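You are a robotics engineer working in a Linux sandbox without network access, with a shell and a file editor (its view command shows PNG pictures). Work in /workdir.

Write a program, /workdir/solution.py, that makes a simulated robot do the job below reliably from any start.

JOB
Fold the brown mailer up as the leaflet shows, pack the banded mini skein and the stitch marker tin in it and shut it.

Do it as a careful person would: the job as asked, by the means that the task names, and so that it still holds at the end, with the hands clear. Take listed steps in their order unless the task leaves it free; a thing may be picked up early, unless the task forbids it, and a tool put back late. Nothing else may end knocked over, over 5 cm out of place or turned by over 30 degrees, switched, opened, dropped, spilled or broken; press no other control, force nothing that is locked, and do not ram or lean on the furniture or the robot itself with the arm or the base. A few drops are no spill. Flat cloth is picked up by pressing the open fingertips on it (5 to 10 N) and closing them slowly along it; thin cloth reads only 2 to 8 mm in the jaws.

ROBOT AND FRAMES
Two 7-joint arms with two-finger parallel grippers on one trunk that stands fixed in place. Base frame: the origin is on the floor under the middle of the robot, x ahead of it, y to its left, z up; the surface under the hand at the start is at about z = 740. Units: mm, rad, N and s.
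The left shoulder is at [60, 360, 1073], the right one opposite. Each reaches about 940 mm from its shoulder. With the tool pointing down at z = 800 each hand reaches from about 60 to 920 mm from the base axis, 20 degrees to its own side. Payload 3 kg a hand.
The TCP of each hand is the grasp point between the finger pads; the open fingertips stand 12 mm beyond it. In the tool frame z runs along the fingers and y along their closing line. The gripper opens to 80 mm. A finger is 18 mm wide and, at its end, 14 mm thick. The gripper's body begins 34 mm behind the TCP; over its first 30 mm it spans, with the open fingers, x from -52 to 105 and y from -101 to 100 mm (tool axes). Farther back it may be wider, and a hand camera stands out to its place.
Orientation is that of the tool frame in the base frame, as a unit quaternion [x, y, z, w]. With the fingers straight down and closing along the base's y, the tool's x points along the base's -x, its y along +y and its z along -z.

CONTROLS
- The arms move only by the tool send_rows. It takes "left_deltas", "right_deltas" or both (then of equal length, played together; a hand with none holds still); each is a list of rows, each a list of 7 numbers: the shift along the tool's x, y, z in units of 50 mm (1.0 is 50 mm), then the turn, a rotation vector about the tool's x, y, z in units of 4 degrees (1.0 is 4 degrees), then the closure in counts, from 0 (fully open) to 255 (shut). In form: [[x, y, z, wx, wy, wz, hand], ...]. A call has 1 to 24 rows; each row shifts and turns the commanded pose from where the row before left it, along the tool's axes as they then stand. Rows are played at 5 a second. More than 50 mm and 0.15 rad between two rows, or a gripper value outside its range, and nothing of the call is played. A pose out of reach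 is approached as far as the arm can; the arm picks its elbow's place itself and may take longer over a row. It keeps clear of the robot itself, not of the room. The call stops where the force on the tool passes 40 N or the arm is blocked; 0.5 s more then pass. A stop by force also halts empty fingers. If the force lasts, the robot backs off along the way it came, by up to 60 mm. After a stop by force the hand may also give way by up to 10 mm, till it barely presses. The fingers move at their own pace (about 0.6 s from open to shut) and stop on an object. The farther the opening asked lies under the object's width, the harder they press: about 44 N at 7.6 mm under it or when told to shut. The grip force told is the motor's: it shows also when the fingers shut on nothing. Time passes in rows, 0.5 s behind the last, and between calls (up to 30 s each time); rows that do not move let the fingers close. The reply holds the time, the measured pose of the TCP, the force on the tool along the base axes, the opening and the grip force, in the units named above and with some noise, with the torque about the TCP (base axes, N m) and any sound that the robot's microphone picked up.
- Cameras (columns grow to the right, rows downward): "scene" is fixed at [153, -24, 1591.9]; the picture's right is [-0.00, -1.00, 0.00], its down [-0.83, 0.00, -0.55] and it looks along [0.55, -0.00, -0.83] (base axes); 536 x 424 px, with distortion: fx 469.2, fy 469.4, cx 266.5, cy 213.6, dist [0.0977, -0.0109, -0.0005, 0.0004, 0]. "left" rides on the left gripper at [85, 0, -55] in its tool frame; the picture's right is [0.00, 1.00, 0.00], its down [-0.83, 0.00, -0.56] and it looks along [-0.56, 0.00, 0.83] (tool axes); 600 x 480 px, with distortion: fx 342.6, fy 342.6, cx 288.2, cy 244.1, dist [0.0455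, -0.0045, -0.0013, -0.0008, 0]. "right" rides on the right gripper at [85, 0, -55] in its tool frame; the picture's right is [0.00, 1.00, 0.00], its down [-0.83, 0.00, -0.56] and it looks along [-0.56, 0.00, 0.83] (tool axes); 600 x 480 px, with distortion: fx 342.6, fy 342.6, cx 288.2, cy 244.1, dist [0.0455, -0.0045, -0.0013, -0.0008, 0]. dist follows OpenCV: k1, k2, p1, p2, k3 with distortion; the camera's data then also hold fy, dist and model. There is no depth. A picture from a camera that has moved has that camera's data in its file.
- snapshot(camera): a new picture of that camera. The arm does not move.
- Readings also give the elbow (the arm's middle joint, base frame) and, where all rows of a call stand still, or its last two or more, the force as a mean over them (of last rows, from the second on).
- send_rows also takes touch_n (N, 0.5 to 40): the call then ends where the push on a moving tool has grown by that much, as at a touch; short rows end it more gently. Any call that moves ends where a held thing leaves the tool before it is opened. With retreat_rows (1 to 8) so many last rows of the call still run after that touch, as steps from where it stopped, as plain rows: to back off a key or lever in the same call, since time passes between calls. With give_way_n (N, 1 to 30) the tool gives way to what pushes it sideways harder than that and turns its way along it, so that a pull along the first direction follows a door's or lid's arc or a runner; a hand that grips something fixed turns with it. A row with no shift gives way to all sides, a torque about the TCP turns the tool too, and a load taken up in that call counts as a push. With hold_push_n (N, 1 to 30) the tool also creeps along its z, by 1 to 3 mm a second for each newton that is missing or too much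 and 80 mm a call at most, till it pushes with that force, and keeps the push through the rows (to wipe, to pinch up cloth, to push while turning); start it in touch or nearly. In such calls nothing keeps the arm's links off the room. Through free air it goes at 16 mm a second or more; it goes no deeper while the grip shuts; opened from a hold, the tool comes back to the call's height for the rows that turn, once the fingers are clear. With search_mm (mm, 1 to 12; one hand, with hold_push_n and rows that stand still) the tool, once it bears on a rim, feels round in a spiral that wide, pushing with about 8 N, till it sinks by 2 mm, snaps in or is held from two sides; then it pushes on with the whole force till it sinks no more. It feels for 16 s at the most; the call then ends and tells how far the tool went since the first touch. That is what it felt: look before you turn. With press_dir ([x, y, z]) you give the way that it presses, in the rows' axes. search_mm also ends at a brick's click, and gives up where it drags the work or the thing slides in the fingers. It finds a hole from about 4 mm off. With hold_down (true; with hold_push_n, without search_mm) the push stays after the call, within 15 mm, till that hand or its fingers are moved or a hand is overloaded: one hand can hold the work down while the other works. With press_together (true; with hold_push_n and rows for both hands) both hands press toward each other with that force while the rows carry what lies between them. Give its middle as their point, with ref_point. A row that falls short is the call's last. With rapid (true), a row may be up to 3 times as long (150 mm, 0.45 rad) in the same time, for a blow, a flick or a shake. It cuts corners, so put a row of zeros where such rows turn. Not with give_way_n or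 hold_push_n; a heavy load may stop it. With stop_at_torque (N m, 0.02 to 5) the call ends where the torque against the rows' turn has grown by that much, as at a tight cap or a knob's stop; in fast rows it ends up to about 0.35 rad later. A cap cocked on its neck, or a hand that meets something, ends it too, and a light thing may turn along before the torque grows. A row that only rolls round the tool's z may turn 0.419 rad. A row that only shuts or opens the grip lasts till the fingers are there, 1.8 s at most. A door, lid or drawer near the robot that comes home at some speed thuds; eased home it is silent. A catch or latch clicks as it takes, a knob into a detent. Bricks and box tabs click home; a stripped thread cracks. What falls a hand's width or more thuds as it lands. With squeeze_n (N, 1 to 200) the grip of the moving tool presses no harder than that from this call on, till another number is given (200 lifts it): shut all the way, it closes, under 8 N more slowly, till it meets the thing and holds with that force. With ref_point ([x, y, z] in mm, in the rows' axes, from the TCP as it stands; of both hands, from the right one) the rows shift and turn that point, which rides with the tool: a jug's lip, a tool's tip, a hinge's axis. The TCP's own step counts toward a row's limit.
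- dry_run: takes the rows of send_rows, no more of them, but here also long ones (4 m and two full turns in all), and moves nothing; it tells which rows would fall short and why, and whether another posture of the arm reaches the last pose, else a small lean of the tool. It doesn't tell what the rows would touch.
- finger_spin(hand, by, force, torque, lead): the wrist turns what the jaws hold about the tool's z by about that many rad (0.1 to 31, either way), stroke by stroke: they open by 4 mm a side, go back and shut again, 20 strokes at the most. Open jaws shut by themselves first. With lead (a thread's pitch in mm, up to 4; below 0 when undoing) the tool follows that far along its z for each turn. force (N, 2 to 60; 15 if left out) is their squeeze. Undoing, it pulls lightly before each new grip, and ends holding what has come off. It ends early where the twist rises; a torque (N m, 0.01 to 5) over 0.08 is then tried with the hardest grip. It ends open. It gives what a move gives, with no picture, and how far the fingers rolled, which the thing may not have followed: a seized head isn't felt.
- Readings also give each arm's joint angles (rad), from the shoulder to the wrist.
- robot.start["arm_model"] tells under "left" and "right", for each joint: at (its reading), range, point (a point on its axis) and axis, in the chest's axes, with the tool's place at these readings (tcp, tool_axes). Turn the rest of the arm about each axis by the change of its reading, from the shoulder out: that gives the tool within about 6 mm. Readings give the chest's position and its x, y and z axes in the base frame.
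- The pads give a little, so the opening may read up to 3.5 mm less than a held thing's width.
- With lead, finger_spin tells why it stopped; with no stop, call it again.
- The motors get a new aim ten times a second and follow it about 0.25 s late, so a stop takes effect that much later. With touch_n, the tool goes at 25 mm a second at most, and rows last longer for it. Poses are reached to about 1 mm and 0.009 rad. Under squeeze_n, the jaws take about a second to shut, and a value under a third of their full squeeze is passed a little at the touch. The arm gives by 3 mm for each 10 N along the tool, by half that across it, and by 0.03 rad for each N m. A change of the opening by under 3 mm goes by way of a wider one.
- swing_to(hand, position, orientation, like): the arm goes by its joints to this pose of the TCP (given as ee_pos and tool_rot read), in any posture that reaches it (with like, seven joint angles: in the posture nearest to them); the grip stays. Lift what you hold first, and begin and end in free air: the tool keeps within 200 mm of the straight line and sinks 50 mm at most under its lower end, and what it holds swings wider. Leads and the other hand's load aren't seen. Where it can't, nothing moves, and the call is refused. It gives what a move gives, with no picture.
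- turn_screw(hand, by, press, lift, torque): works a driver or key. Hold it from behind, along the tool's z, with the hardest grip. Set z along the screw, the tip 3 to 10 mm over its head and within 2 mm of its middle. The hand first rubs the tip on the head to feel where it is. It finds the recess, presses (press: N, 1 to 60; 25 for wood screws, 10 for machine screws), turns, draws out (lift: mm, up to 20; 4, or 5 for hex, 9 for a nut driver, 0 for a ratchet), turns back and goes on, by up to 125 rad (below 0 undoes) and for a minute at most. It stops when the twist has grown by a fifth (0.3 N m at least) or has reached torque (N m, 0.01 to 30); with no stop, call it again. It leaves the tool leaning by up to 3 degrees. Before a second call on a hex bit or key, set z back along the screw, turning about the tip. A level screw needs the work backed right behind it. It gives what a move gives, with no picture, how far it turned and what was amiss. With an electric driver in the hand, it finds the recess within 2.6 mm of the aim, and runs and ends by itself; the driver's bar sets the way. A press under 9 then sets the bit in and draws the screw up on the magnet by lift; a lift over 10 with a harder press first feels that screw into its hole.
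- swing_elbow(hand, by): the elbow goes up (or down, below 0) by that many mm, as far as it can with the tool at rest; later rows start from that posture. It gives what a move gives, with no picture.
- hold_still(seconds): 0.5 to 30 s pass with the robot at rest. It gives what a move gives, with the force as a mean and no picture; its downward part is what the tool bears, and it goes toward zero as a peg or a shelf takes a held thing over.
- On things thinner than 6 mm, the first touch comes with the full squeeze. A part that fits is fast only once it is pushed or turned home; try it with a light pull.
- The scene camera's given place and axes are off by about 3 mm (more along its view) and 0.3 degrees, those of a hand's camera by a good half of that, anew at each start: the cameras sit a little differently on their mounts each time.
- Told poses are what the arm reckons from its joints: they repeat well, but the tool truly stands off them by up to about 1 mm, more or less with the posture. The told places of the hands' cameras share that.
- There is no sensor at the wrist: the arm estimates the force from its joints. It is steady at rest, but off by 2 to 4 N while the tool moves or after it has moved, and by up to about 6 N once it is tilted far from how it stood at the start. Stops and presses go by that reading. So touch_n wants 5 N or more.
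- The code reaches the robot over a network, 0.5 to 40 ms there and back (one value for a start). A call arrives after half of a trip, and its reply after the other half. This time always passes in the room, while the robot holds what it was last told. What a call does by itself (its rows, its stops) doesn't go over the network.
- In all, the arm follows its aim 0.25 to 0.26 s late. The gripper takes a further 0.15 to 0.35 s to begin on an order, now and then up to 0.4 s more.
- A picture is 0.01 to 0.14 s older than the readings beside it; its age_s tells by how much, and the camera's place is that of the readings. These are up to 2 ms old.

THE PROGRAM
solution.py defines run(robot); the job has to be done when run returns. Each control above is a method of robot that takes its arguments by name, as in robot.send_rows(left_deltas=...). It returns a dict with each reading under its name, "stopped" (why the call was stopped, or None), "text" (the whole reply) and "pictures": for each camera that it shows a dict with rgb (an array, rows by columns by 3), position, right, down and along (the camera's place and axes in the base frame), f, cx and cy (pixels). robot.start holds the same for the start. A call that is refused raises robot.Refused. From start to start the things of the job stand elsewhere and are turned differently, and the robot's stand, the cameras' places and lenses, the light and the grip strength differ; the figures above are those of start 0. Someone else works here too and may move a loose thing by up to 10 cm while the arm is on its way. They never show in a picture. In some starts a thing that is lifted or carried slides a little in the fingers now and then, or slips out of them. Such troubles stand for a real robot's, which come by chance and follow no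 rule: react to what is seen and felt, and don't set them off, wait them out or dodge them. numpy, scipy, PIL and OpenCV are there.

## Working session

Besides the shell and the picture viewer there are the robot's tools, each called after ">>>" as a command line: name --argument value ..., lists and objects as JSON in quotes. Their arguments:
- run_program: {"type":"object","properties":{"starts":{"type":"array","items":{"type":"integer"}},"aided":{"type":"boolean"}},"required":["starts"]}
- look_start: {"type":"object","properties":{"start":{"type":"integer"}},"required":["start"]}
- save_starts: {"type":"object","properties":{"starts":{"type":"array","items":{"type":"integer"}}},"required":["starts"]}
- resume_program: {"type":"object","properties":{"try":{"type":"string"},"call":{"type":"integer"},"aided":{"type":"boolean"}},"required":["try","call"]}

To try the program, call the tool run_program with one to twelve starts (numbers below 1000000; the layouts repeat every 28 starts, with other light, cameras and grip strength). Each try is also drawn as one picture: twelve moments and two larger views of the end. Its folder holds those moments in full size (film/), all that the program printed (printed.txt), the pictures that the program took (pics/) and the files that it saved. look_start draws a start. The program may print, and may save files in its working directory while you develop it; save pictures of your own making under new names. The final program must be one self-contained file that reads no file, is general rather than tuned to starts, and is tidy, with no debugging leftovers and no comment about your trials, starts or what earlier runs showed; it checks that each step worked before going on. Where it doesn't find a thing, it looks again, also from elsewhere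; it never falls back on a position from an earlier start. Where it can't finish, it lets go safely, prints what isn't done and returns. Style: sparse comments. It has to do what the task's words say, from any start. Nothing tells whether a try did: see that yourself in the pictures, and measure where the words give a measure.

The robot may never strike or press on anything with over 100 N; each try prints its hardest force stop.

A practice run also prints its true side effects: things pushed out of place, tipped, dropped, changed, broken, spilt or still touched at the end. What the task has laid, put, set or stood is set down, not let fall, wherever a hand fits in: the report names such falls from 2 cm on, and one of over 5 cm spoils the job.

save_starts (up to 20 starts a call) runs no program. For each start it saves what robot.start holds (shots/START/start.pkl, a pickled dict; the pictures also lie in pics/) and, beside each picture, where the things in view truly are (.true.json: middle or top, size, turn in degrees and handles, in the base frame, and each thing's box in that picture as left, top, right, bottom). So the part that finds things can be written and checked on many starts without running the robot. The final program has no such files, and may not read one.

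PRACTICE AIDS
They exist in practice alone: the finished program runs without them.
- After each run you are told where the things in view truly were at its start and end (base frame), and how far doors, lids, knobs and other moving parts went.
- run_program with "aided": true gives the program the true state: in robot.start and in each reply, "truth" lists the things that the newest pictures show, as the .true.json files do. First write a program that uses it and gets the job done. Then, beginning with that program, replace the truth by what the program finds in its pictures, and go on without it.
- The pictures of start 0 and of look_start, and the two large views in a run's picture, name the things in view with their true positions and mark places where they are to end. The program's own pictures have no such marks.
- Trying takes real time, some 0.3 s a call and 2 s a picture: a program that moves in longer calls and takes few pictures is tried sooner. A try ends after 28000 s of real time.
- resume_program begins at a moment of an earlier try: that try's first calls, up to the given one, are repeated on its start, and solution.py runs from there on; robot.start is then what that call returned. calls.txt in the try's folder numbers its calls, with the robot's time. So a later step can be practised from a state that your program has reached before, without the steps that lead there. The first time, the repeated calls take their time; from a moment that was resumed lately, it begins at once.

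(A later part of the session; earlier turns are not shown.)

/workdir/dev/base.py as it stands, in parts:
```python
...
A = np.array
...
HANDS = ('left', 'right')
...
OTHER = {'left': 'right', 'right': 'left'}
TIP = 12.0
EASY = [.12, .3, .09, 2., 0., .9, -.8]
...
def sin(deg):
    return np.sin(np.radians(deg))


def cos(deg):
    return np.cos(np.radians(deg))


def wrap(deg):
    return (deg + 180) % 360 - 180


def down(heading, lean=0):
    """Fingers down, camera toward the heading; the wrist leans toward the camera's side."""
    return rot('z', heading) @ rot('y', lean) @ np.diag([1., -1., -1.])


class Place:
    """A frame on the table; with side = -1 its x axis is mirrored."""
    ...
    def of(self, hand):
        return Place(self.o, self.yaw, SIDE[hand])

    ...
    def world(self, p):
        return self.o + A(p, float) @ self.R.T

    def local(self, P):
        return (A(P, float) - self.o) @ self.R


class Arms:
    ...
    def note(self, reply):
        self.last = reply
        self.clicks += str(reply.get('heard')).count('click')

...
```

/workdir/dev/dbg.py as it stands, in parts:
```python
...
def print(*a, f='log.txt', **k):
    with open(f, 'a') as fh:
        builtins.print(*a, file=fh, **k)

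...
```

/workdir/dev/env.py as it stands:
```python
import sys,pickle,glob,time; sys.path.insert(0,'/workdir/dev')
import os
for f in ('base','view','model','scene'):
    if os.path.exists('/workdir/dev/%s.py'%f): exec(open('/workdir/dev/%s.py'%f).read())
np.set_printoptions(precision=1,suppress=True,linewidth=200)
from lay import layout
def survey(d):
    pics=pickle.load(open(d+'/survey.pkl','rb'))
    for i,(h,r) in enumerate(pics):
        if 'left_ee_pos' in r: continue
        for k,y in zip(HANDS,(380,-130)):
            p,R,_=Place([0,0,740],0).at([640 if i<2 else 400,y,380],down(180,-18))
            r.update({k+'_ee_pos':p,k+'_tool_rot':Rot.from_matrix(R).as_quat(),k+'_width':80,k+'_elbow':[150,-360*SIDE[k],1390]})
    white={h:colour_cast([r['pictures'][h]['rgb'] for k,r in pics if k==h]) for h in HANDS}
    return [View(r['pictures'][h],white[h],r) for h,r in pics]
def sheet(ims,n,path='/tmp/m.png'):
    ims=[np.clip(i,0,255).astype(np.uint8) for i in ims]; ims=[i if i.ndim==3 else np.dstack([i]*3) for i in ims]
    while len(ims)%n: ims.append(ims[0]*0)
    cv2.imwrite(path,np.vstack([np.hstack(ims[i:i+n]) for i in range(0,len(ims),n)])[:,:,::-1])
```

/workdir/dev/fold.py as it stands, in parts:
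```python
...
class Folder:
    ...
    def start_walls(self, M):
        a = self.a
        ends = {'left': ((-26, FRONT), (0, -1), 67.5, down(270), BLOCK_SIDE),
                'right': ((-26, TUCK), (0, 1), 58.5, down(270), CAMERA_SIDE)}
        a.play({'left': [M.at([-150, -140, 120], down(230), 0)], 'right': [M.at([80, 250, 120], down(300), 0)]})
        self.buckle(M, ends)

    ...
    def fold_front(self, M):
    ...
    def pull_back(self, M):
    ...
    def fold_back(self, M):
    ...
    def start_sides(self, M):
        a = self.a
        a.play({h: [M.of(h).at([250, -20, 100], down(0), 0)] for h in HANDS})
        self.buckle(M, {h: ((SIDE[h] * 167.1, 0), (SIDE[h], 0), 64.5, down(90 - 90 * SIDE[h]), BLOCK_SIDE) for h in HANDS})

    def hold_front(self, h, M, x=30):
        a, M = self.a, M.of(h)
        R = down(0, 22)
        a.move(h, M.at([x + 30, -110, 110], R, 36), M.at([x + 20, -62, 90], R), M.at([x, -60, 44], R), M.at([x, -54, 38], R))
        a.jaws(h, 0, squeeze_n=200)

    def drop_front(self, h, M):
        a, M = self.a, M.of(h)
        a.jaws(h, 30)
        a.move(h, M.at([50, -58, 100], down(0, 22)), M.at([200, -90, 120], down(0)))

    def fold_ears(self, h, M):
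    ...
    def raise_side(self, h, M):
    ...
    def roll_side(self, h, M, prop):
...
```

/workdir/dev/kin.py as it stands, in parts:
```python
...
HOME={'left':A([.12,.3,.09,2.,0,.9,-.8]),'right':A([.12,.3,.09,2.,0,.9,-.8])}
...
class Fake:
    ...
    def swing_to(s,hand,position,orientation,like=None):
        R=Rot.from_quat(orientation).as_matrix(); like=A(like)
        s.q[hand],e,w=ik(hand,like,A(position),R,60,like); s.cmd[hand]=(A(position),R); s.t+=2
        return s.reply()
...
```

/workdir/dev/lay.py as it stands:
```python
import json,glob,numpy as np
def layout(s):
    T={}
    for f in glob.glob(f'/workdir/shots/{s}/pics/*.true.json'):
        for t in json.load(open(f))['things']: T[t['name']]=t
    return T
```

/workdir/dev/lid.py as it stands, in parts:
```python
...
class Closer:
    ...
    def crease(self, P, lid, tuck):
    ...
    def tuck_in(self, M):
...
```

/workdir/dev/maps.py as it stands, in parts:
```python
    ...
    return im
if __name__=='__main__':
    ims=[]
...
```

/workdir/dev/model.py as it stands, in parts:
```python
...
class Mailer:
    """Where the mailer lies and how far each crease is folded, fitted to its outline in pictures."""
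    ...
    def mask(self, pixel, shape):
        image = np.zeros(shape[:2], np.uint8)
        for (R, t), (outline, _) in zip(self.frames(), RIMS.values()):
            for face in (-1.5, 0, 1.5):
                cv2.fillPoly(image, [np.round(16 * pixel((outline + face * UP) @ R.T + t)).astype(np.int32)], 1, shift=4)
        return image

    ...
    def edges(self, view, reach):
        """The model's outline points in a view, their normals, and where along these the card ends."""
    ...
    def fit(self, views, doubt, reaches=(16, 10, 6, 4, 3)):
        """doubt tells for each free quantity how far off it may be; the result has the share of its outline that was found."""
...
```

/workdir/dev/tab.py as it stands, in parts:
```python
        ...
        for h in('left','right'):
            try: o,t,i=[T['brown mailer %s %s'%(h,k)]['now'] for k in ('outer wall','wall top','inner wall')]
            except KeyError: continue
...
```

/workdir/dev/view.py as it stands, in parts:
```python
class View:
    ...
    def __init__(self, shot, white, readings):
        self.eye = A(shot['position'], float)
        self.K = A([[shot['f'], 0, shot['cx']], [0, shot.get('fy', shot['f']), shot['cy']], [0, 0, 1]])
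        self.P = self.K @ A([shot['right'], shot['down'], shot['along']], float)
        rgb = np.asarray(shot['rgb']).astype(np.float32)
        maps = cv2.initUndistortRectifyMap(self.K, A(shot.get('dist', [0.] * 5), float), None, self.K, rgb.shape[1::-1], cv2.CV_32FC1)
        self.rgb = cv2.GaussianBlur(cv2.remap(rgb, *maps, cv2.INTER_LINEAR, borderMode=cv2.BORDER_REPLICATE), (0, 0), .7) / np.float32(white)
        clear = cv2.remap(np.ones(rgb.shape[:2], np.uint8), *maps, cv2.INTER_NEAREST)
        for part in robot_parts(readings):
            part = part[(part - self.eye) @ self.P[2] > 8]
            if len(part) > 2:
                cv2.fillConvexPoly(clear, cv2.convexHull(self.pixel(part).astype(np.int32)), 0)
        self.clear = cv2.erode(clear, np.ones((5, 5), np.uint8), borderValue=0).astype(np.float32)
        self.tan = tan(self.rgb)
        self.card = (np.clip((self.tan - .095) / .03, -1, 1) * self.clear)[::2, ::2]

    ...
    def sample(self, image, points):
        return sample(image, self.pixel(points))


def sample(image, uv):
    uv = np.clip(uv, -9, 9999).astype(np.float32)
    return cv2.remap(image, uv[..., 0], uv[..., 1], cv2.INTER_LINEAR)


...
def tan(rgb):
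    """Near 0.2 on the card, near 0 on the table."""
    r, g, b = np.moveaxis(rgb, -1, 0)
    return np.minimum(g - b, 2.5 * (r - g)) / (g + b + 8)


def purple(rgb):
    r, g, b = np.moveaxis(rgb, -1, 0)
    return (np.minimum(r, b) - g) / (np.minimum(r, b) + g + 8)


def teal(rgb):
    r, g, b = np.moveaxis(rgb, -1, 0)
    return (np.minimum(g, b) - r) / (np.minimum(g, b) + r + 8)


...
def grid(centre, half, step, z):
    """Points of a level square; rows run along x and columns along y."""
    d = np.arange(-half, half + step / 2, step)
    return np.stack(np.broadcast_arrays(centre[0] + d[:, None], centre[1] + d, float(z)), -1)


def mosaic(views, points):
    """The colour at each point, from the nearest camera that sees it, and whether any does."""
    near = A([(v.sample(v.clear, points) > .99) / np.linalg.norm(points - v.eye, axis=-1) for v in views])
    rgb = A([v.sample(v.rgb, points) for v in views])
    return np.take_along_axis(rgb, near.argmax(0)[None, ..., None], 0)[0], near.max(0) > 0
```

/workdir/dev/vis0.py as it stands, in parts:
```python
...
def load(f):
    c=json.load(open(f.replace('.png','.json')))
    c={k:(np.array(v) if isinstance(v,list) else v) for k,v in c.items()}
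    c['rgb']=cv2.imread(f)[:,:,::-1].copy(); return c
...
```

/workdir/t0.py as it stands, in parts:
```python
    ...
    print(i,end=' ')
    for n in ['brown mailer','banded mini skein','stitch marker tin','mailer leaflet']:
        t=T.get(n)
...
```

```bash
cd /workdir && cat > dev/k4.py <<'EOF'
import pickle,numpy as np,sys
R=pickle.load(open(sys.argv[1] if len(sys.argv)>1 else '/workdir/dev/feas.pkl','rb'))
steps=list(dict.fromkeys(k[0] for k in next(iter(R.values()))))
print(steps)
ys=sorted({p[1] for p in R})[::-1]
for yaw in sorted({p[2] for p in R}):
    print('%-5d'%yaw, ''.join(('%-'+str(len(steps)+2)+'d')%y for y in ys))
    for x in sorted({p[0] for p in R})[::-1]:
        s='%d   '%x
        for y in ys:
            o=R.get((x,y,yaw))
            if not o: s+=' '*(len(steps)+2); continue
            for st in steps:
                b=[h for h in ('left','right') if (st,h) in o and (o[st,h][2]>1 or o[st,h][3]>.01)]
                v=max(o[st,h][4] for h in ('left','right') if (st,h) in o)
                s+='B' if len(b)==2 else b[0][0].upper() if b else 'v' if v>.6 else '.'
            s+='  '
        print(s)
EOF
python3 dev/k4.py
```

```text
['start_walls', 'front', 'pull_back', 'back', 'trans', 'earsr', 'earsl', 'start_sides', 'raiser', 'rollr', 'raisel', 'rolll', 'crease', 'tuck_in']
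-130  300             200             100             0               -100            -200            
680   RRRRRRB..BLLBR  RRRRR.L..L.RBR  RRRRRvL..L.RBR  RRRRRvL..LLBBR  BBRBBLLLLLLLBB  BBRBBLLLLLLLLB  
630   RRRRRRL..L.RBR  RRRRRvL..L.RBR  RBRBRRL..L.RBR  RB.BRvL..L.RB.  RRRRR.L..L.vB.  RRRRR.LL.LLLL.  
580   RRRRRRL..L.RBR  RBRRRR...L.RBR  RB.BRR...L.RB.  .L.L.R...L.RB.  .L.L..L..L.vB.  ......L..L..B.  
530   RRRRRR...L.RBR  RB.BRR.....RB.  .L.LLR.....RB.  .L.LLR..RB.RB.  .L.L.....BvvB.  .....RLvRB..B.  
480   RRRRRR.....RB.  .L.LLR.....RB.  .L.LLR...R.RBv  .L.LLR..RR.RBv  .L.LLR...R.vBv  .L...RRRRBRvB.  
430   v...LR.....RR.  v...LR...v.vRv  .L.LLR...v.vRv  .L.LLR...R.RRL  RL.LBRRRRRRRRR  RL.LRRRRR.RRBR  
380   L....R.....RRL  LL.LvR...v.vRL  vL.L.Rv.vRvvRv  RL.LBRRRRvRRRR  RL.LBRRRRRRRRR  RL.LRRRRR.RRRR  
-110  300             200             100             0               -100            -200            
680   RBRBR.L.RB..BR  RBRBR.L..L..BR  RBRBR....L..BR  RBRRR....L..LR  RRRRR.L..L..LR  RRRRR.L..L.LLR  
630   RBRBR....L..BR  RBRBB....L..BR  RBRBB.......BR  RBRBR.......LR  RRRRR....L..LR  RRRRR....L..LR  
580   RBRBB.......BR  RBRBBR......BR  RBRBB.......BR  RBRBR........R  RRRRR.......LR  RRRRR.......LR  
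530   RBRBBv.....RBR  RBRBBR.....RRR  RBRBB.......RR  RBRBB......v.v  ..............  ..............  
480   RBRBB......RRR  RBRBBR.....RRR  RL.LBv.....RRv  .L.LL.......Rv  .....vv.....R.  .....vv.......  
430   RRRRRR.....RRR  RBRBBR.....RR.  v....v..RR.RRv  .L.LLvv.RR..Rv  .....RR....RRv  .....RR..RRvR.  
380   BRRRRR.....RRL  LL.LLR..v..RRL  L...LR..RR.RRL  .....R.RRR.vRv  R....RRRRRR.RR  .....RRRRRRRRR  
-90   300             200             100             0               -100            -200            
680   RBRBB...RR..BR  RBRBR.......LR  RRRRR........R  RRRRR........R  RRRRR........R  RRRRR.......RR  
630   RBRBB....R..RR  RBRBB.......vR  RRRRR........R  RRRRR........R  RRRRR........R  RRRRR........R  
580   RBRBB.......RR  RBRBB.......vR  RBRRR........R  RRRRR........R  RRRRR........R  RR.RR........R  
530   RBRBB.......RB  RBRBB.......vR  RBRBR........R  RRRRR........R  RR.RR........R  .............R  
480   RBRBR.......RB  RRRRR.......vR  RBRBR........R  RRRRR........R  .............v  ..............  
430   BBRBBR..v...RB  BBRBB....v..vB  BR.RRvv......B  ..............  .....vv.......  ...........v..  
380   BBRBBB..L..vRB  BBRBBLL.L..vRB  L....LL.L..v.L  .....vv.....R.  .....RR..vR.R.  .....RR..vR...  
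-70   300             200             100             0               -100            -200            
680                                                                                                   
630                                                                                                   
580                                   RRRRR.......RR  RRRRR........R  RRRRR.......RR  RR.RR.L.....BR  
530   RBRBB.......RR  RRRRR........R  RRRRR........R  RRRRR....v...R  RRRRR.......LR  ....R.L..L..LR  
480   BBRBR...v....B  BRRRRvv......B  RRRRRvv......R  RRRRR........R  ....R.v..L..LR  ......L..L..L.  
430   BBRBBLL.L..v.B  BRRRRLL.Lv.L.B  BRRRRLL..L...B  R...Rvv...LL.R  ......v..LLLL.  ......L..L..L.  
380   BRRRBLL.LL.LvB  BRRRRLLLLLLLLB  BRRRRLLLLLLLLB  L.....LL.vLLLL  ......L..LLLL.  ......L..Lv.L.  
```

```bash
cd /workdir && pkill -f k2.py
cat > dev/scene.py <<'EOF'

def match(score, points, shape, yaws, ring):
    """The best place for a shape in a map, and its worth: the mean score within it less that round it."""
    step = points[1, 0, 0] - points[0, 0, 0]
    around = (cv2.distanceTransform(np.uint8(shape == 0), cv2.DIST_L2, 3) * step <= ring) & (shape == 0)
    stencil, n, best = np.float32(shape / shape.sum() - around / around.sum()), len(shape), (-9, None)
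    for yaw in yaws:
        turned = cv2.warpAffine(stencil, cv2.getRotationMatrix2D((n // 2, n // 2), float(yaw), 1), (n, n))
        _, worth, _, (j, i) = cv2.minMaxLoc(cv2.filter2D(np.float32(score), -1, turned, borderType=cv2.BORDER_CONSTANT))
        if worth > best[0]:
            best = worth, Place(points[i, j], yaw)
    return best


def ramp(value, low, high):
    return np.clip((value - low) / (high - low), 0, 1)


def find_thing(name, views, centre=(650, 0), half=700, floor=TABLE):
    step = 3 if half > 200 else 1
    points = grid(centre, half, step, floor + 17)
    rgb, seen = mosaic(views, points)
    x, y, _ = np.abs(np.moveaxis(grid((0, 0), 75, step, 0), -1, 0))
    if name == 'tin':
        worth, place = match(ramp(teal(rgb), .03, .12) * seen, points, (np.hypot(x, y) < 22.5) * 1., [0], 10)
    else:
        worth, place = match(ramp(purple(rgb), .05, .15) * seen, points, ((x > 17) & (x < 54) & (y < 16)) * 1., range(0, 180, 2 * step), 17)
    place.worth = worth
    return place if worth > .45 else None


def find_blank(views):
    points = grid((650, 0), 700, 7, TABLE + 3)
    rgb, seen = mosaic(views, points)
    shape = Mailer(x=0, y=0, z=0, yaw=0).mask(lambda p: p[:, 1::-1] / 7 + 48, (97, 97))
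    worth, M = match(ramp(tan(rgb), .06, .13) * seen, points, shape * 1., range(0, 360, 3), 28)
    blank = Mailer(x=M.o[0], y=M.o[1], z=TABLE, yaw=wrap(M.yaw)).fit(views, dict(x=15, y=15, yaw=4))
    blank.worth = worth
    return blank if blank.share > .6 else None


class Table:
    """What a look from above tells of the table's edges and of the things to be left alone."""

    def __init__(self, views, blank, things):
        self.points = grid((650, 0), 800, 4, TABLE)
        xy = self.points[..., :2]
        rgb, seen = mosaic(views, self.points)
        bare = (np.abs(tan(rgb)) < .035) & (np.ptp(rgb, axis=-1) < .13 * rgb.max(-1)) & (rgb.min(-1) > 55) & seen
        own = self.spread(blank.mask(self.pixel, seen.shape)) < 10
        for name, T in things.items():
            x, y, _ = np.abs(np.moveaxis(T.local(self.points), -1, 0))
            own |= np.hypot(np.maximum(x - 40 * (name == 'skein'), 0), y) < 45
        self.edges = self.find_edges(bare, seen & ~bare & ~own & (tan(rgb) > .02), blank.place().world(PIVOT)[:2])
        other = np.uint8(seen & ~bare & ~own & (self.margin(xy) > 12))
        other = cv2.morphologyEx(other, cv2.MORPH_OPEN, np.ones((4, 4), np.uint8))
        count, groups = cv2.connectedComponents(np.uint8(self.spread(other & (tan(rgb) > .05)) < 55))
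        for k in range(1, count):
            drawings = np.argwhere((groups == k) & (other > 0) & (tan(rgb) > .05))[:, ::-1]
            if len(drawings) > 150:
                hull = cv2.convexHull(np.int32(drawings))
                cv2.fillConvexPoly(other, hull, 1)
                cv2.polylines(other, [hull], True, 1, 12)
        self.distance = np.float32(self.spread(other) - self.spread(1 - other))
        self.rgb, self.bare = rgb * seen[..., None], bare

    @staticmethod
    def spread(mask):
        return 4 * cv2.distanceTransform(np.uint8(mask == 0), cv2.DIST_L2, 5)

    def pixel(self, points):
        return (points[..., :2] - self.points[0, 0, :2])[..., ::-1] / 4

    def find_edges(self, bare, floor, inside):
        """The longest straight border between table top and floor, and those at right angles to it."""
        slope = np.stack(np.gradient(cv2.GaussianBlur(np.float32(floor) - bare, (0, 0), 2)), -1)
        border = bare & (self.spread(floor) < 7) & (np.linalg.norm(slope, axis=-1) > .2)
        at, outward = self.points[border][:, :2] - inside, slope[border] / np.linalg.norm(slope[border], axis=1, keepdims=True)

        def line(angle):
            normal = A([cos(angle), sin(angle)])
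            votes = np.convolve(np.histogram((at @ normal)[outward @ normal > .95], np.arange(60, 600, 2))[0], np.ones(3), 'same')
            return votes.max(), angle, normal, inside @ normal + 63 + 2 * votes.argmax()
        main = max(map(line, np.arange(0, 360, .5)), key=lambda l: l[0])
        return [l[2:] for l in map(line, main[1] + A([0, 90, 270])) if l[0] > 15]

    def margin(self, points):
        """How far points lie within the table's edges."""
        return np.min([offset - points[..., :2] @ normal for normal, offset in self.edges + [(A([-1, 0]), -180)]], 0)

    def room(self, points):
        """How far points are from the other things, which are low or lean away."""
        return sample(self.distance, self.pixel(points).reshape(len(points), -1, 2)).reshape(points.shape[:-1]) + .7 * (points[..., 2] - TABLE)
EOF
sed -i 's/^TIP = 12.0/TIP, TABLE = 12., 740./' dev/base.py
sed -i '/rgb = profile(view.rgb, steps)/d;/chroma = rgb/d' dev/model.py
sed -i "s/for f in ('base','view','model','scene'):/for f in ('base','view','model','fold','lid','scene','plan'):/" dev/env.py
cat > /tmp/a.py <<'EOF'
exec(open('/workdir/dev/env.py').read())
ims=[]
for d in sorted(glob.glob('runs/05[45]*')):
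    s=int(d[14:]); L=layout(s)
    V=survey(d); t0=time.time(); B=find_blank(V); t1=time.time(); th={n:find_thing(n,V) for n in ('skein','tin')}; t2=time.time()
    T=Table(V,B,{k:v for k,v in th.items() if v}); t3=time.time()
    o='%2d blank %.2f %.2f %s %.1f'%(s,B.worth,B.share,B.place().o[:2]-L['brown mailer']['centre'][:2],wrap(B['yaw']-L['brown mailer']['yaw']))
    for n,k in (('skein','banded mini skein'),('tin','stitch marker tin')):
        o+=' %s %s'%(n,'%.2f %s %d'%(th[n].worth,th[n].o[:2]-L[k]['centre'][:2],wrap(2*(th[n].yaw-L[k]['yaw']))/2*(n!='tin')) if th[n] and k in L else th[n] and th[n].worth)
    print(o,[(round(np.degrees(np.arctan2(n[1],n[0]))),round(f)) for n,f in T.edges],'%.1f %.1f %.1f'%(t1-t0,t2-t1,t3-t2))
    im=T.rgb.copy(); im[np.abs(T.distance)<5]=(255,0,0); im[np.abs(T.margin(T.points))<3]=(0,255,0)
    im=im[::-1,::-1][70:-65,:-45].copy()
    cv2.putText(im,d[14:],(5,20),0,.7,(255,255,0),2); ims.append(im)
sheet(ims,5)
EOF
python3 /tmp/a.py
```

```text
 1 blank 0.81 0.98 [ 1.  -2.3] -0.4 skein 0.84 [ 1. -1.] 0 tin 0.94 [ 0. -5.] 0 [(136, -235), (-135, -123)] 0.7 0.8 0.3
13 blank 0.77 0.95 [-0.2 -1.5] 0.1 skein 0.86 [-2. -1.] 2 tin 0.97 [0. 0.] 0 [(135, -231), (-135, -32)] 0.6 0.8 0.2
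18 blank 0.81 0.96 [ 1.1 -1. ] 0.0 skein 0.86 [-3.  1.] 0 tin 0.96 [ 3. -2.] 0 [(180, -279), (-90, 421)] 0.6 0.7 0.2
19 blank 0.76 0.97 [-1.5  1.6] 0.1 skein 0.81 [-2. -1.] 1 tin 0.93 [0. 1.] 0 [(135, -271), (-135, -30)] 0.6 0.7 0.2
21 blank 0.79 0.97 [-0.6  1.7] 0.4 skein 0.82 [-1.  1.] -2 tin 0.91 [0. 0.] 0 [(180, -278), (-90, 72)] 0.7 0.7 0.3
 8 blank 0.82 0.97 [ 0.6 -1.9] -0.2 skein 0.80 [0. 2.] -3 tin 0.89 [ 0. -3.] 0 [(180, -278), (-90, 73)] 0.6 0.7 0.3
 9 blank 0.86 0.90 [-2.1 -1.4] 0.1 skein 0.83 [ 1. -2.] 3 tin 0.8977601528167725 [(180, -326), (-90, 373)] 0.6 0.7 0.2
 0 blank 0.81 0.97 [-0.3 -3.7] 0.0 skein 0.85 [-1. -5.] -3 tin 0.94 [ 0. -2.] 0 [(135, -231), (-135, -80)] 0.6 0.7 0.2
10 blank 0.86 0.96 [1.4 0.6] -0.3 skein 0.84 [ 3. -2.] 2 tin 0.88 [-1. -4.] 0 [(180, -230), (-90, 77)] 0.6 0.7 0.2
11 blank 0.78 0.87 [-1.  -0.4] 0.1 skein 0.80 [-2. -2.] -2 tin 0.96 [-2. -4.] 0 [(136, -282), (-135, 25)] 0.6 0.7 0.2
12 blank 0.82 0.97 [-0.3 -1.9] 0.6 skein 0.84 [0. 3.] -1 tin 0.94 [-2. -2.] 0 [(180, -279), (-90, 319)] 0.6 0.7 0.2
14 blank 0.82 0.95 [-1.6  2.1] -0.1 skein 0.83 [-3.  2.] -2 tin 0.88 [-2.  6.] 0 [(180, -421), (-90, 365), (90, 83)] 0.6 0.7 0.2
17 blank 0.87 0.96 [ 2.7 -0.9] 0.4 skein 0.83 [ 0. -3.] 3 tin 0.90 [2. 2.] 0 [(136, -332), (-135, 20), (46, 412)] 0.6 0.7 0.2
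 2 blank 0.71 0.96 [-0.8  1.4] 0.1 skein 0.82 [-2.  2.] 0 tin 0.94 [-1. -1.] 0 [(135, -228), (-135, -29)] 0.6 0.6 0.2
25 blank 0.90 0.97 [-0.7 -1.7] 0.0 skein 0.85 [-2. -1.] 0 tin 0.95 [ 0. -1.] 0 [(135, -234), (-135, -132)] 0.5 0.6 0.2
 5 blank 0.63 0.89 [ 0.4 -0.3] -0.2 skein 0.84 [ 2. -3.] 2 tin 0.95 [-1.  1.] 0 [(135, -276), (-135, 17)] 0.6 0.6 0.2
 7 blank 0.85 0.93 [-2.7 -0.5] 0.3 skein 0.80 [-2.  3.] 5 tin 0.92 [-1.  0.] 0 [(136, -331), (-135, 24)] 0.5 0.6 0.2
```

View /tmp/m.png

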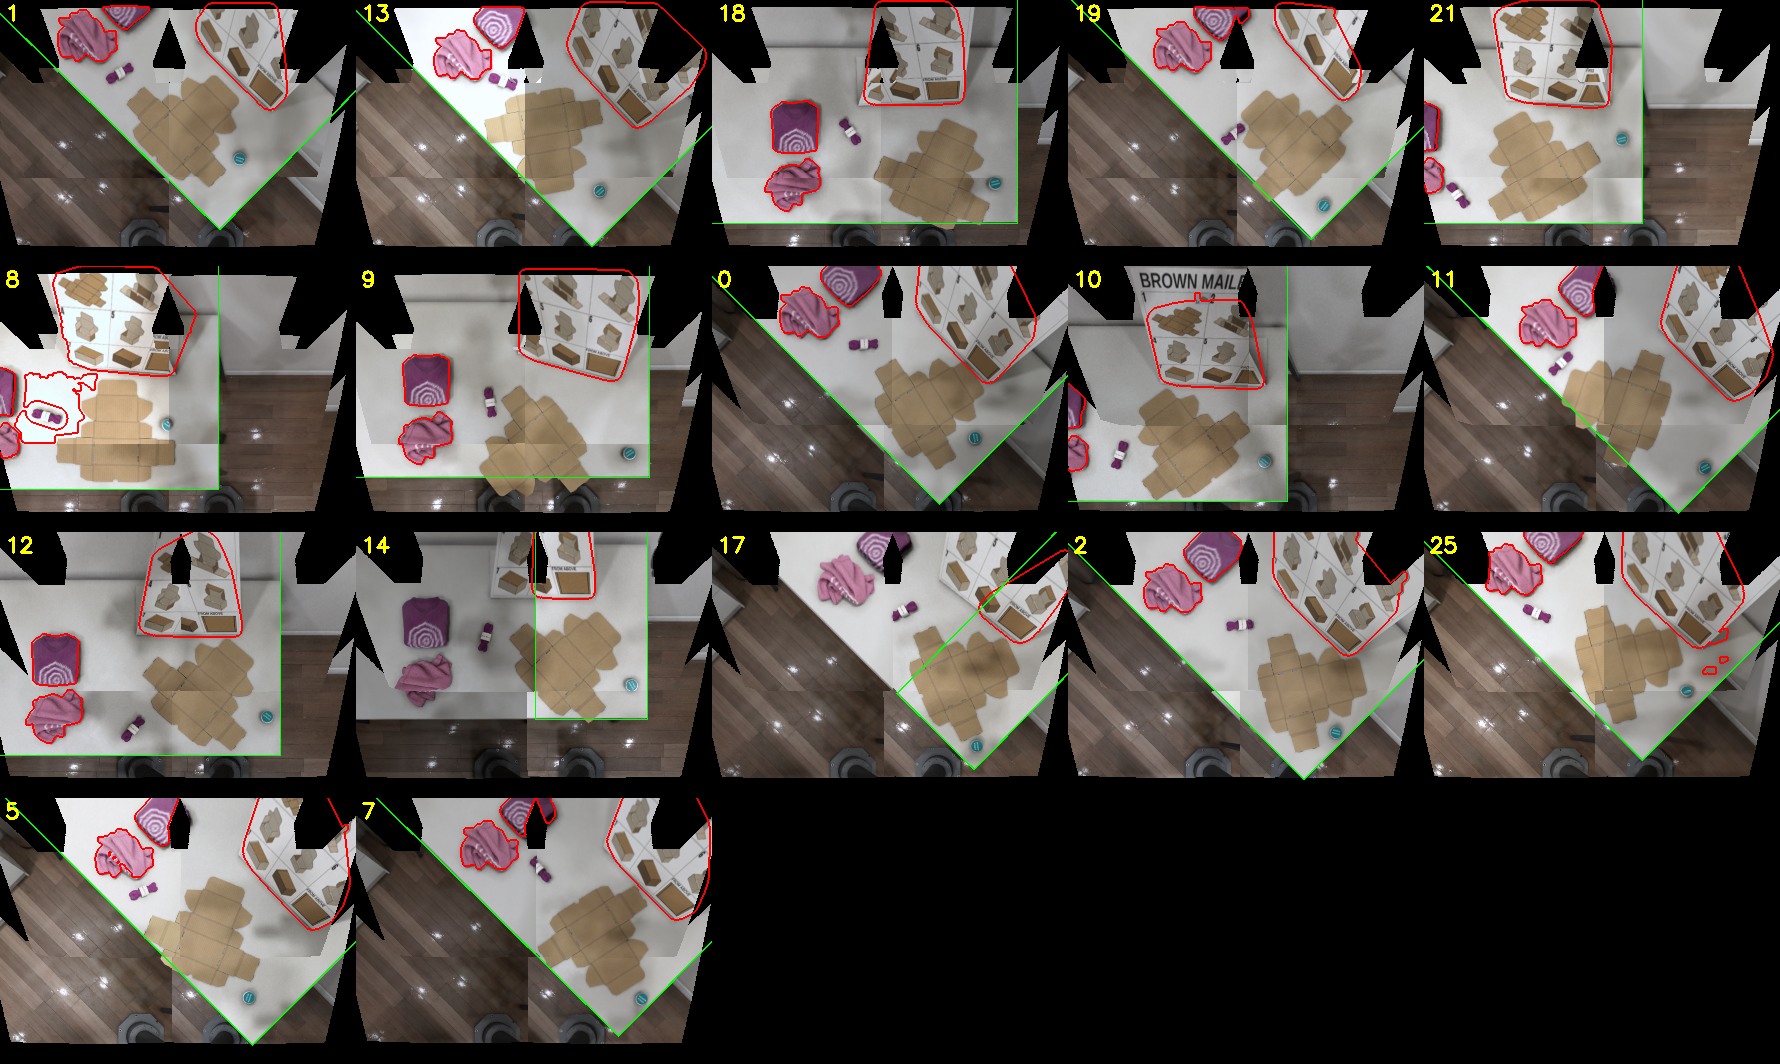

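```bash
cd /workdir && python3 - <<'EOF'
import re
s=open('dev/scene.py').read()
s=s.replace("""        bare = (np.abs(tan(rgb)) < .035) & (np.ptp(rgb, axis=-1) < .13 * rgb.max(-1)) & (rgb.min(-1) > 55) & seen
""","""        colour = np.ptp(rgb, axis=-1) / (rgb.max(-1) + 8) * seen
        bare = seen & (colour < .13) & (rgb.min(-1) > 55)
""")
s=s.replace("seen & ~bare & ~own & (tan(rgb) > .02)","self.spread(self.spread((colour < .15) | own) > 16) < 20")
s=s.replace("other = np.uint8(seen & ~bare & ~own & (self.margin(xy) > 12))","other = np.uint8((colour > .2) & ~own & (self.margin(xy) > 12))")
s=s.replace("self.spread(floor) < 7","self.spread(floor) < 9")
open('dev/scene.py','w').write(s)
s=open('dev/view.py').read()
s=s.replace("""        self.rgb = cv2.GaussianBlur(cv2.remap(rgb, *maps, cv2.INTER_LINEAR, borderMode=cv2.BORDER_REPLICATE), (0, 0), .7) / np.float32(white)
""","""        rgb = cv2.GaussianBlur(cv2.remap(rgb, *maps, cv2.INTER_LINEAR, borderMode=cv2.BORDER_REPLICATE), (0, 0), .7)
        self.rgb = np.minimum(rgb * np.float32(max(white) / white), 255)
""")
open('dev/view.py','w').write(s)
EOF
cat >> /tmp/a.py <<'EOF'
ims=[]
for d in ('runs/055_start14','runs/055_start25','runs/054_start8','runs/055_start5'):
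    V=survey(d)
    ims+=[cv2.resize(v.rgb,None,fx=.35,fy=.35) for v in V]+[cv2.resize(cv2.applyColorMap(np.uint8(np.clip((v.tan+.05)*1000,0,255)),cv2.COLORMAP_JET)[...,::-1],None,fx=.35,fy=.35) for v in V]
sheet(ims,8,'/tmp/m2.png')
EOF
python3 /tmp/a.py | cut -c1-20,85-
```

```text
 1 blank 0.81 0.98 [6, -235), (-135, -129), (46, 913)] 0.6 1.3 0.3
13 blank 0.77 0.95 [-231), (-135, -32), (45, 818)] 0.7 0.8 0.5
18 blank 0.81 0.96 [, 421), (0, 775), (180, -283)] 1.3 1.5 0.4
19 blank 0.76 0.97 [-280), (-135, -30), (46, 812)] 0.7 1.2 0.4
21 blank 0.79 0.97 [ 72), (0, 762), (180, -278)] 1.4 1.5 0.4
 8 blank 0.83 0.97 [, -282), (-90, 73), (90, 739)] 1.1 1.0 0.3
 9 blank 0.86 0.90 [80, -330), (-90, 369), (90, 423)] 0.6 0.8 0.3
 0 blank 0.81 0.97 [4, -224), (-136, -88), (45, 880)] 0.6 0.7 0.2
10 blank 0.86 0.96 [ 77), (0, 710), (180, -234)] 0.6 0.7 0.3
11 blank 0.78 0.87 [6, -284), (-135, 21), (46, 757)] 0.8 1.0 0.3
12 blank 0.83 0.97 [ -283), (-90, 319), (90, 485)] 0.6 1.3 0.5
14 blank 0.82 0.95 [80, -421), (-90, 365), (90, 83)] 0.7 1.0 0.3
17 blank 0.87 0.96 [-334), (-135, 16), (46, 408)] 1.0 1.3 0.5
 2 blank 0.71 0.96 [, -207), (-136, -43), (43, 409)] 0.6 0.7 0.2
25 blank 0.90 0.97 [, -234), (-135, -134), (45, 930)] 0.8 1.4 0.4
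 5 blank 0.63 0.89 [4, -275), (-136, 14), (45, 768)] 1.1 0.9 0.3
 7 blank 0.85 0.93 [, -330), (-135, 15), (45, 767)] 0.7 0.7 0.5<string>:70: RuntimeWarning: overflow encountered in multiply
```

View /tmp/m2.png

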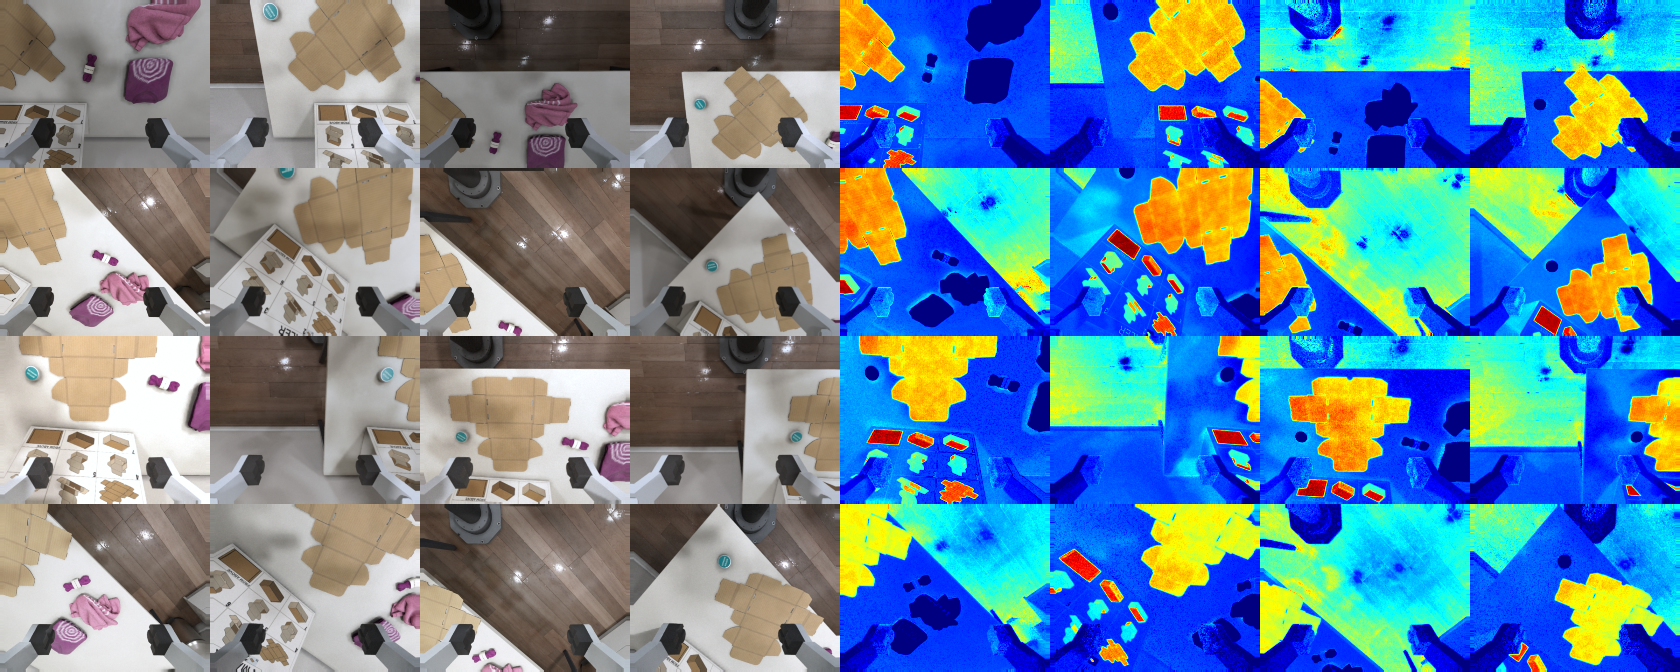

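```bash
cd /workdir && python3 - <<'EOF'
s=open('dev/scene.py').read()
s=s.replace("self.spread(self.spread((colour < .15) | own) > 16) < 20","seen & ~bare & ~own & (tan(rgb) > .02)")
s=s.replace("""        slope = np.stack(""","""        _, patch, stats, _ = cv2.connectedComponentsWithStats(cv2.morphologyEx(np.uint8(brown), cv2.MORPH_OPEN, np.ones((5, 5), np.uint8)))
        floor = (patch > 0) & (stats[patch, cv2.CC_STAT_TOP] < self.pixel(inside)[1])
        slope = np.stack(""").replace("def find_edges(self, bare, floor, inside)","def find_edges(self, bare, brown, inside)")
s=s.replace("self.spread(floor) < 9","self.spread(floor) < 7")
s=s.replace("return 4 * cv2.distanceTransform(np.uint8(mask == 0), cv2.DIST_L2, 5)","return 4 * np.minimum(cv2.distanceTransform(np.uint8(mask == 0), cv2.DIST_L2, 5), 999)")
open('dev/scene.py','w').write(s)
EOF
sed -i '/^ims=\[\]$/,$!b' /tmp/a.py; python3 /tmp/a.py | sed 's/blank.*\[(/[(/' | tr '\n' ';'
cat > dev/k2.py <<'EOF'
import os; os.environ['OMP_NUM_THREADS']='1'; os.environ['OPENBLAS_NUM_THREADS']='1'
import sys; sys.path.insert(0,'/workdir/dev')
from kin import *
for f in ('base','fold','lid'): exec(open('/workdir/dev/%s.py'%f).read())
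def test(p,phase):
    x,y,yaw=p
    r=Fake(); a=Arms(r); f=Folder(a); c=Closer(a); M=Place([x,y,740],yaw); out={}
    az=np.interp(x,[380,500],[25,-20])
    def home():
        for h in HANDS:
            p,R,_=M.of(h).at([200*cos(az),200*sin(az),270],down(az,15)); a.aim[h]=(p,R); a.note(r.swing_to(h,p,Rot.from_matrix(R).as_quat(),HOME[h]))
        r.log=[]
    def rep(name):
        for h in HANDS:
            L=[q[h] for q in r.log if h in q]
            if L:
                Q=A([l[0] for l in L]); out[name,h]=(Q.min(0),Q.max(0),max(l[1] for l in L),max(l[2] for l in L),max(l[3] for l in L),min(q['d'] for q in r.log))
        r.log=[]
    if phase=='A':
        home(); f.start_walls(M); rep('start_walls')
        f.fold_front(M); rep('front')
        f.pull_back(M); rep('pull_back')
        f.fold_back(M); rep('back')
        return out
    for h in HANDS:
        home(); f.hold_front(h,M); f.fold_ears(OTHER[h],M); f.drop_front(h,M); rep('ears'+OTHER[h][0])
    home(); f.start_sides(M); rep('start_sides')
    for h in HANDS:
        home(); f.hold_front(h,M,45); f.raise_side(OTHER[h],M); rep('raise'+OTHER[h][0]); f.roll_side(OTHER[h],M,h=='left'); rep('roll'+OTHER[h][0])
    home(); c.crease(lambda:M,-15,15); rep('crease')
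    home(); c.tuck_in(M); rep('tuck_in')
    return out
if __name__=='__main__':
    ph=sys.argv[1]
    G=[(x,y,yaw) for yaw in (-100,-90,-110,-80,-120,-70) for x in range(340,561,40) for y in range(-300,101,50)] if ph=='A' else [(x,y,yaw) for yaw in (-95,-85,-105) for x in range(450,571,30) for y in range(-250,51,50)]
    R={}
    for p in G:
        R[p]=test(p,ph); pickle.dump(R,open('/workdir/dev/feas%s.pkl'%ph,'wb'))
EOF
(nohup python3 dev/k2.py A > /tmp/k2.log 2>&1 &); (nohup python3 dev/k2.py B > /tmp/k2b.log 2>&1 &); sleep 480; python3 dev/k4.py dev/feasA.pkl;  python3 dev/k4.py dev/feasB.pkl
```

```text
 1 [(136, -233), (-135, -123)] 0.5 0.6 0.2;13 [(135, -231), (-135, -32)] 0.5 0.5 0.2;18 [(180, -279), (-90, 421)] 0.5 0.5 0.2;19 [(135, -271), (-135, -30)] 0.5 0.5 0.2;21 [(180, -278), (-90, 72)] 0.5 0.5 0.2; 8 [(180, -278), (-90, 77)] 0.5 0.5 0.2; 9 [(180, -326), (-90, 373)] 0.5 0.6 0.2; 0 [(135, -231), (-135, -80)] 0.5 0.6 0.2;10 [(-90, 77), (180, -234)] 0.5 0.5 0.2;11 [(136, -282), (-135, 25)] 0.5 0.5 0.2;12 [(180, -279), (-90, 319)] 0.5 0.5 0.2;14 [(180, -421), (-90, 365)] 0.5 0.5 0.2;17 [(135, -322), (-135, 15)] 0.5 0.6 0.2; 2 [(135, -228), (-135, -29)] 0.3 0.4 0.2;25 [(134, -224), (-136, -136)] 0.4 0.4 0.1; 5 [(135, -278), (-135, 21)] 0.5 0.6 0.2; 7 [(136, -331), (-135, 24)] 0.4 0.5 0.1;['start_walls', 'front', 'pull_back', 'back']
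-120  100   50    0     -50   -100  -150  -200  -250  -300  
540   RBRB  RL.L  .L.L  .L.L  .L.L  ....  ....  ....  ....  
500   .L.L  .L.L  .L.L  .L.L  .L.L  ....  ....  ....  ....  
460   .L.L  .L.L  .L.L  .L.L  .L.L  ....  ....  ....  ....  
420   vL.L  .L.L  .L.L  .L.L  .L.L  ....  ....  ....  ....  
380   vL.L  v...  ....  ....  .L.L  ....  ....  ....  ....  
340   L...  v...  ....  ....  ....  ....  ....  ....  ....  
-110  100   50    0     -50   -100  -150  -200  -250  -300  
540   RBRB  RB.B  RBRB  RL.L  ....  ....  ....  ....  ....  
500   RB.B  RL.L  .L.L  .L.L  ....  ....  ....  ....  ....  
460   .L.L  .L.L  .L.L  .L.L  ....  ....  ....  ....  ....  
420   v...  ....  ....  .L..  ....  ....  ....  ....  ....  
380   L...  ....  ....  ....  ....  ....  ....  ....  ....  
340   L...  L...  ....  .v..  ....  ....  ....  ....  ....  
-100  100   50    0     -50   -100  -150  -200  -250  -300  
540   RBRB  RBRB  RRRR  RRRR  R...  RRRR  ....  ....  ....  
500   RBRB  RBRB  R...  ....  ....  ....  ....  ....  ....  
460   RB.B  RBRB  ....  ....  ....  ....  ....  ....  ....  
420   v...  v...  ....  ....  ....  ....  ....  ....  ....  
380   L...  L...  ....  ....  ....  ....  ....  ....  ....  
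340   L...  L...  L...  v...  ....  ....  ....  ....  ....  
-90   100   50    0     -50   -100  -150  -200  -250  -300  
540   RBRB  RRRR  RRRR  RRRR  RRRR  RRRR  RRRR  ....  ....  
500   RBRB  RRRR  RRRR  R...  ....  ....  ....  ....  ....  
460   RRRR  RR.R  RRRR  ....  ....  ....  ....  ....  ....  
420   BRRR  ....  ....  ....  ....  ....  ....  ....  ....  
380   L...  L...  ....  ....  ....  ....  ....  ....  ....  
340   L...  L...  L...  ....  ....  ....  ....  ....  ....  
-80   100   50    0     -50   -100  -150  -200  -250  -300  
540   RRRR  RRRR  RRRR  RRRR  RRRR  RRRR  RRRR  ....  ....  
500   RRRR  RRRR  RRRR  RRRR  R...  ....  ....  ....  ....  
460   RRRR  RRRR  RRRR  ....  ....  ....  ....  ....  ....  
420   BRRR  RRRR  ....  ....  ....  ....  ....  ....  ....  
380   B...  L...  ....  ....  ....  ....  ....  ....  ....  
340   L...  L...  ....  v...  ....  ....  ....  ....  ....  
-70   100   50    0     -50   -100  -150  -200  -250  -300  
540                                       RRRR  ....  ....  
500   RRRR  RRRR  RRRR  RRRR  R...  ....  ....  ....  ....  
460   RRRR  RRRR  RRRR  RRRR  ....  ....  ....  ....  ....  
420   BRRR  RRRR  R...  ....  ....  ....  ....  ....  ....  
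380   BRRR  BRRR  v...  ....  ....  ....  ....  ....  ....  
340   BRRR  L...  ....  ....  ....  ....  ....  ....  ....  
['earsr', 'earsl', 'start_sides', 'raiser', 'rollr', 'raisel', 'rolll', 'crease', 'tuck_in']
-105  50         0          -50        -100       -150       -200       -250       
570   ........R  ........R  ........R  ........R  ........R  ........R  .......LR  
540   ........R  ........R  ........R  .........  .........  .........  .........  
510   ......vvR  ........v  ........v  .........  .........  .........  .........  
480   ......v.v  .......vv  ........v  .........  vv.......  .v.......  .........  
450   ......vRv  v......Rv  vv.....R.  Rv.....Rv  RR.....R.  RR...R...  .R...R...  
-95   50         0          -50        -100       -150       -200       -250       
570   ........R  ........R  ........R  ........R  ........R  ........R  ........R  
540   ........R  ........R  ........R  ........R  ........R  ........R  ........R  
510   ........R  ........R  ........R  .........  .........  .........  .........  
480   ........R  ........v  ........v  .........  .........  .........  .........  
450   ........v  .........  ........v  vv......v  .v.......  .....v...  .........  
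-85   50         0          -50        -100       -150       -200       -250       
570   ........R  ........R  ........R  ........R  ........R  ........R  ........R  
540   ........R  ........R  ........R  ........R  ........R  ........R  ........R  
510   ........R  ........R  ........R  ........R  ........R  .........  .........  
480   ........R  ........R  ........R  ........v  .........  .........  .........  
450   ........R  .........  ........v  .........  .........  .........  .L.....v.  
```

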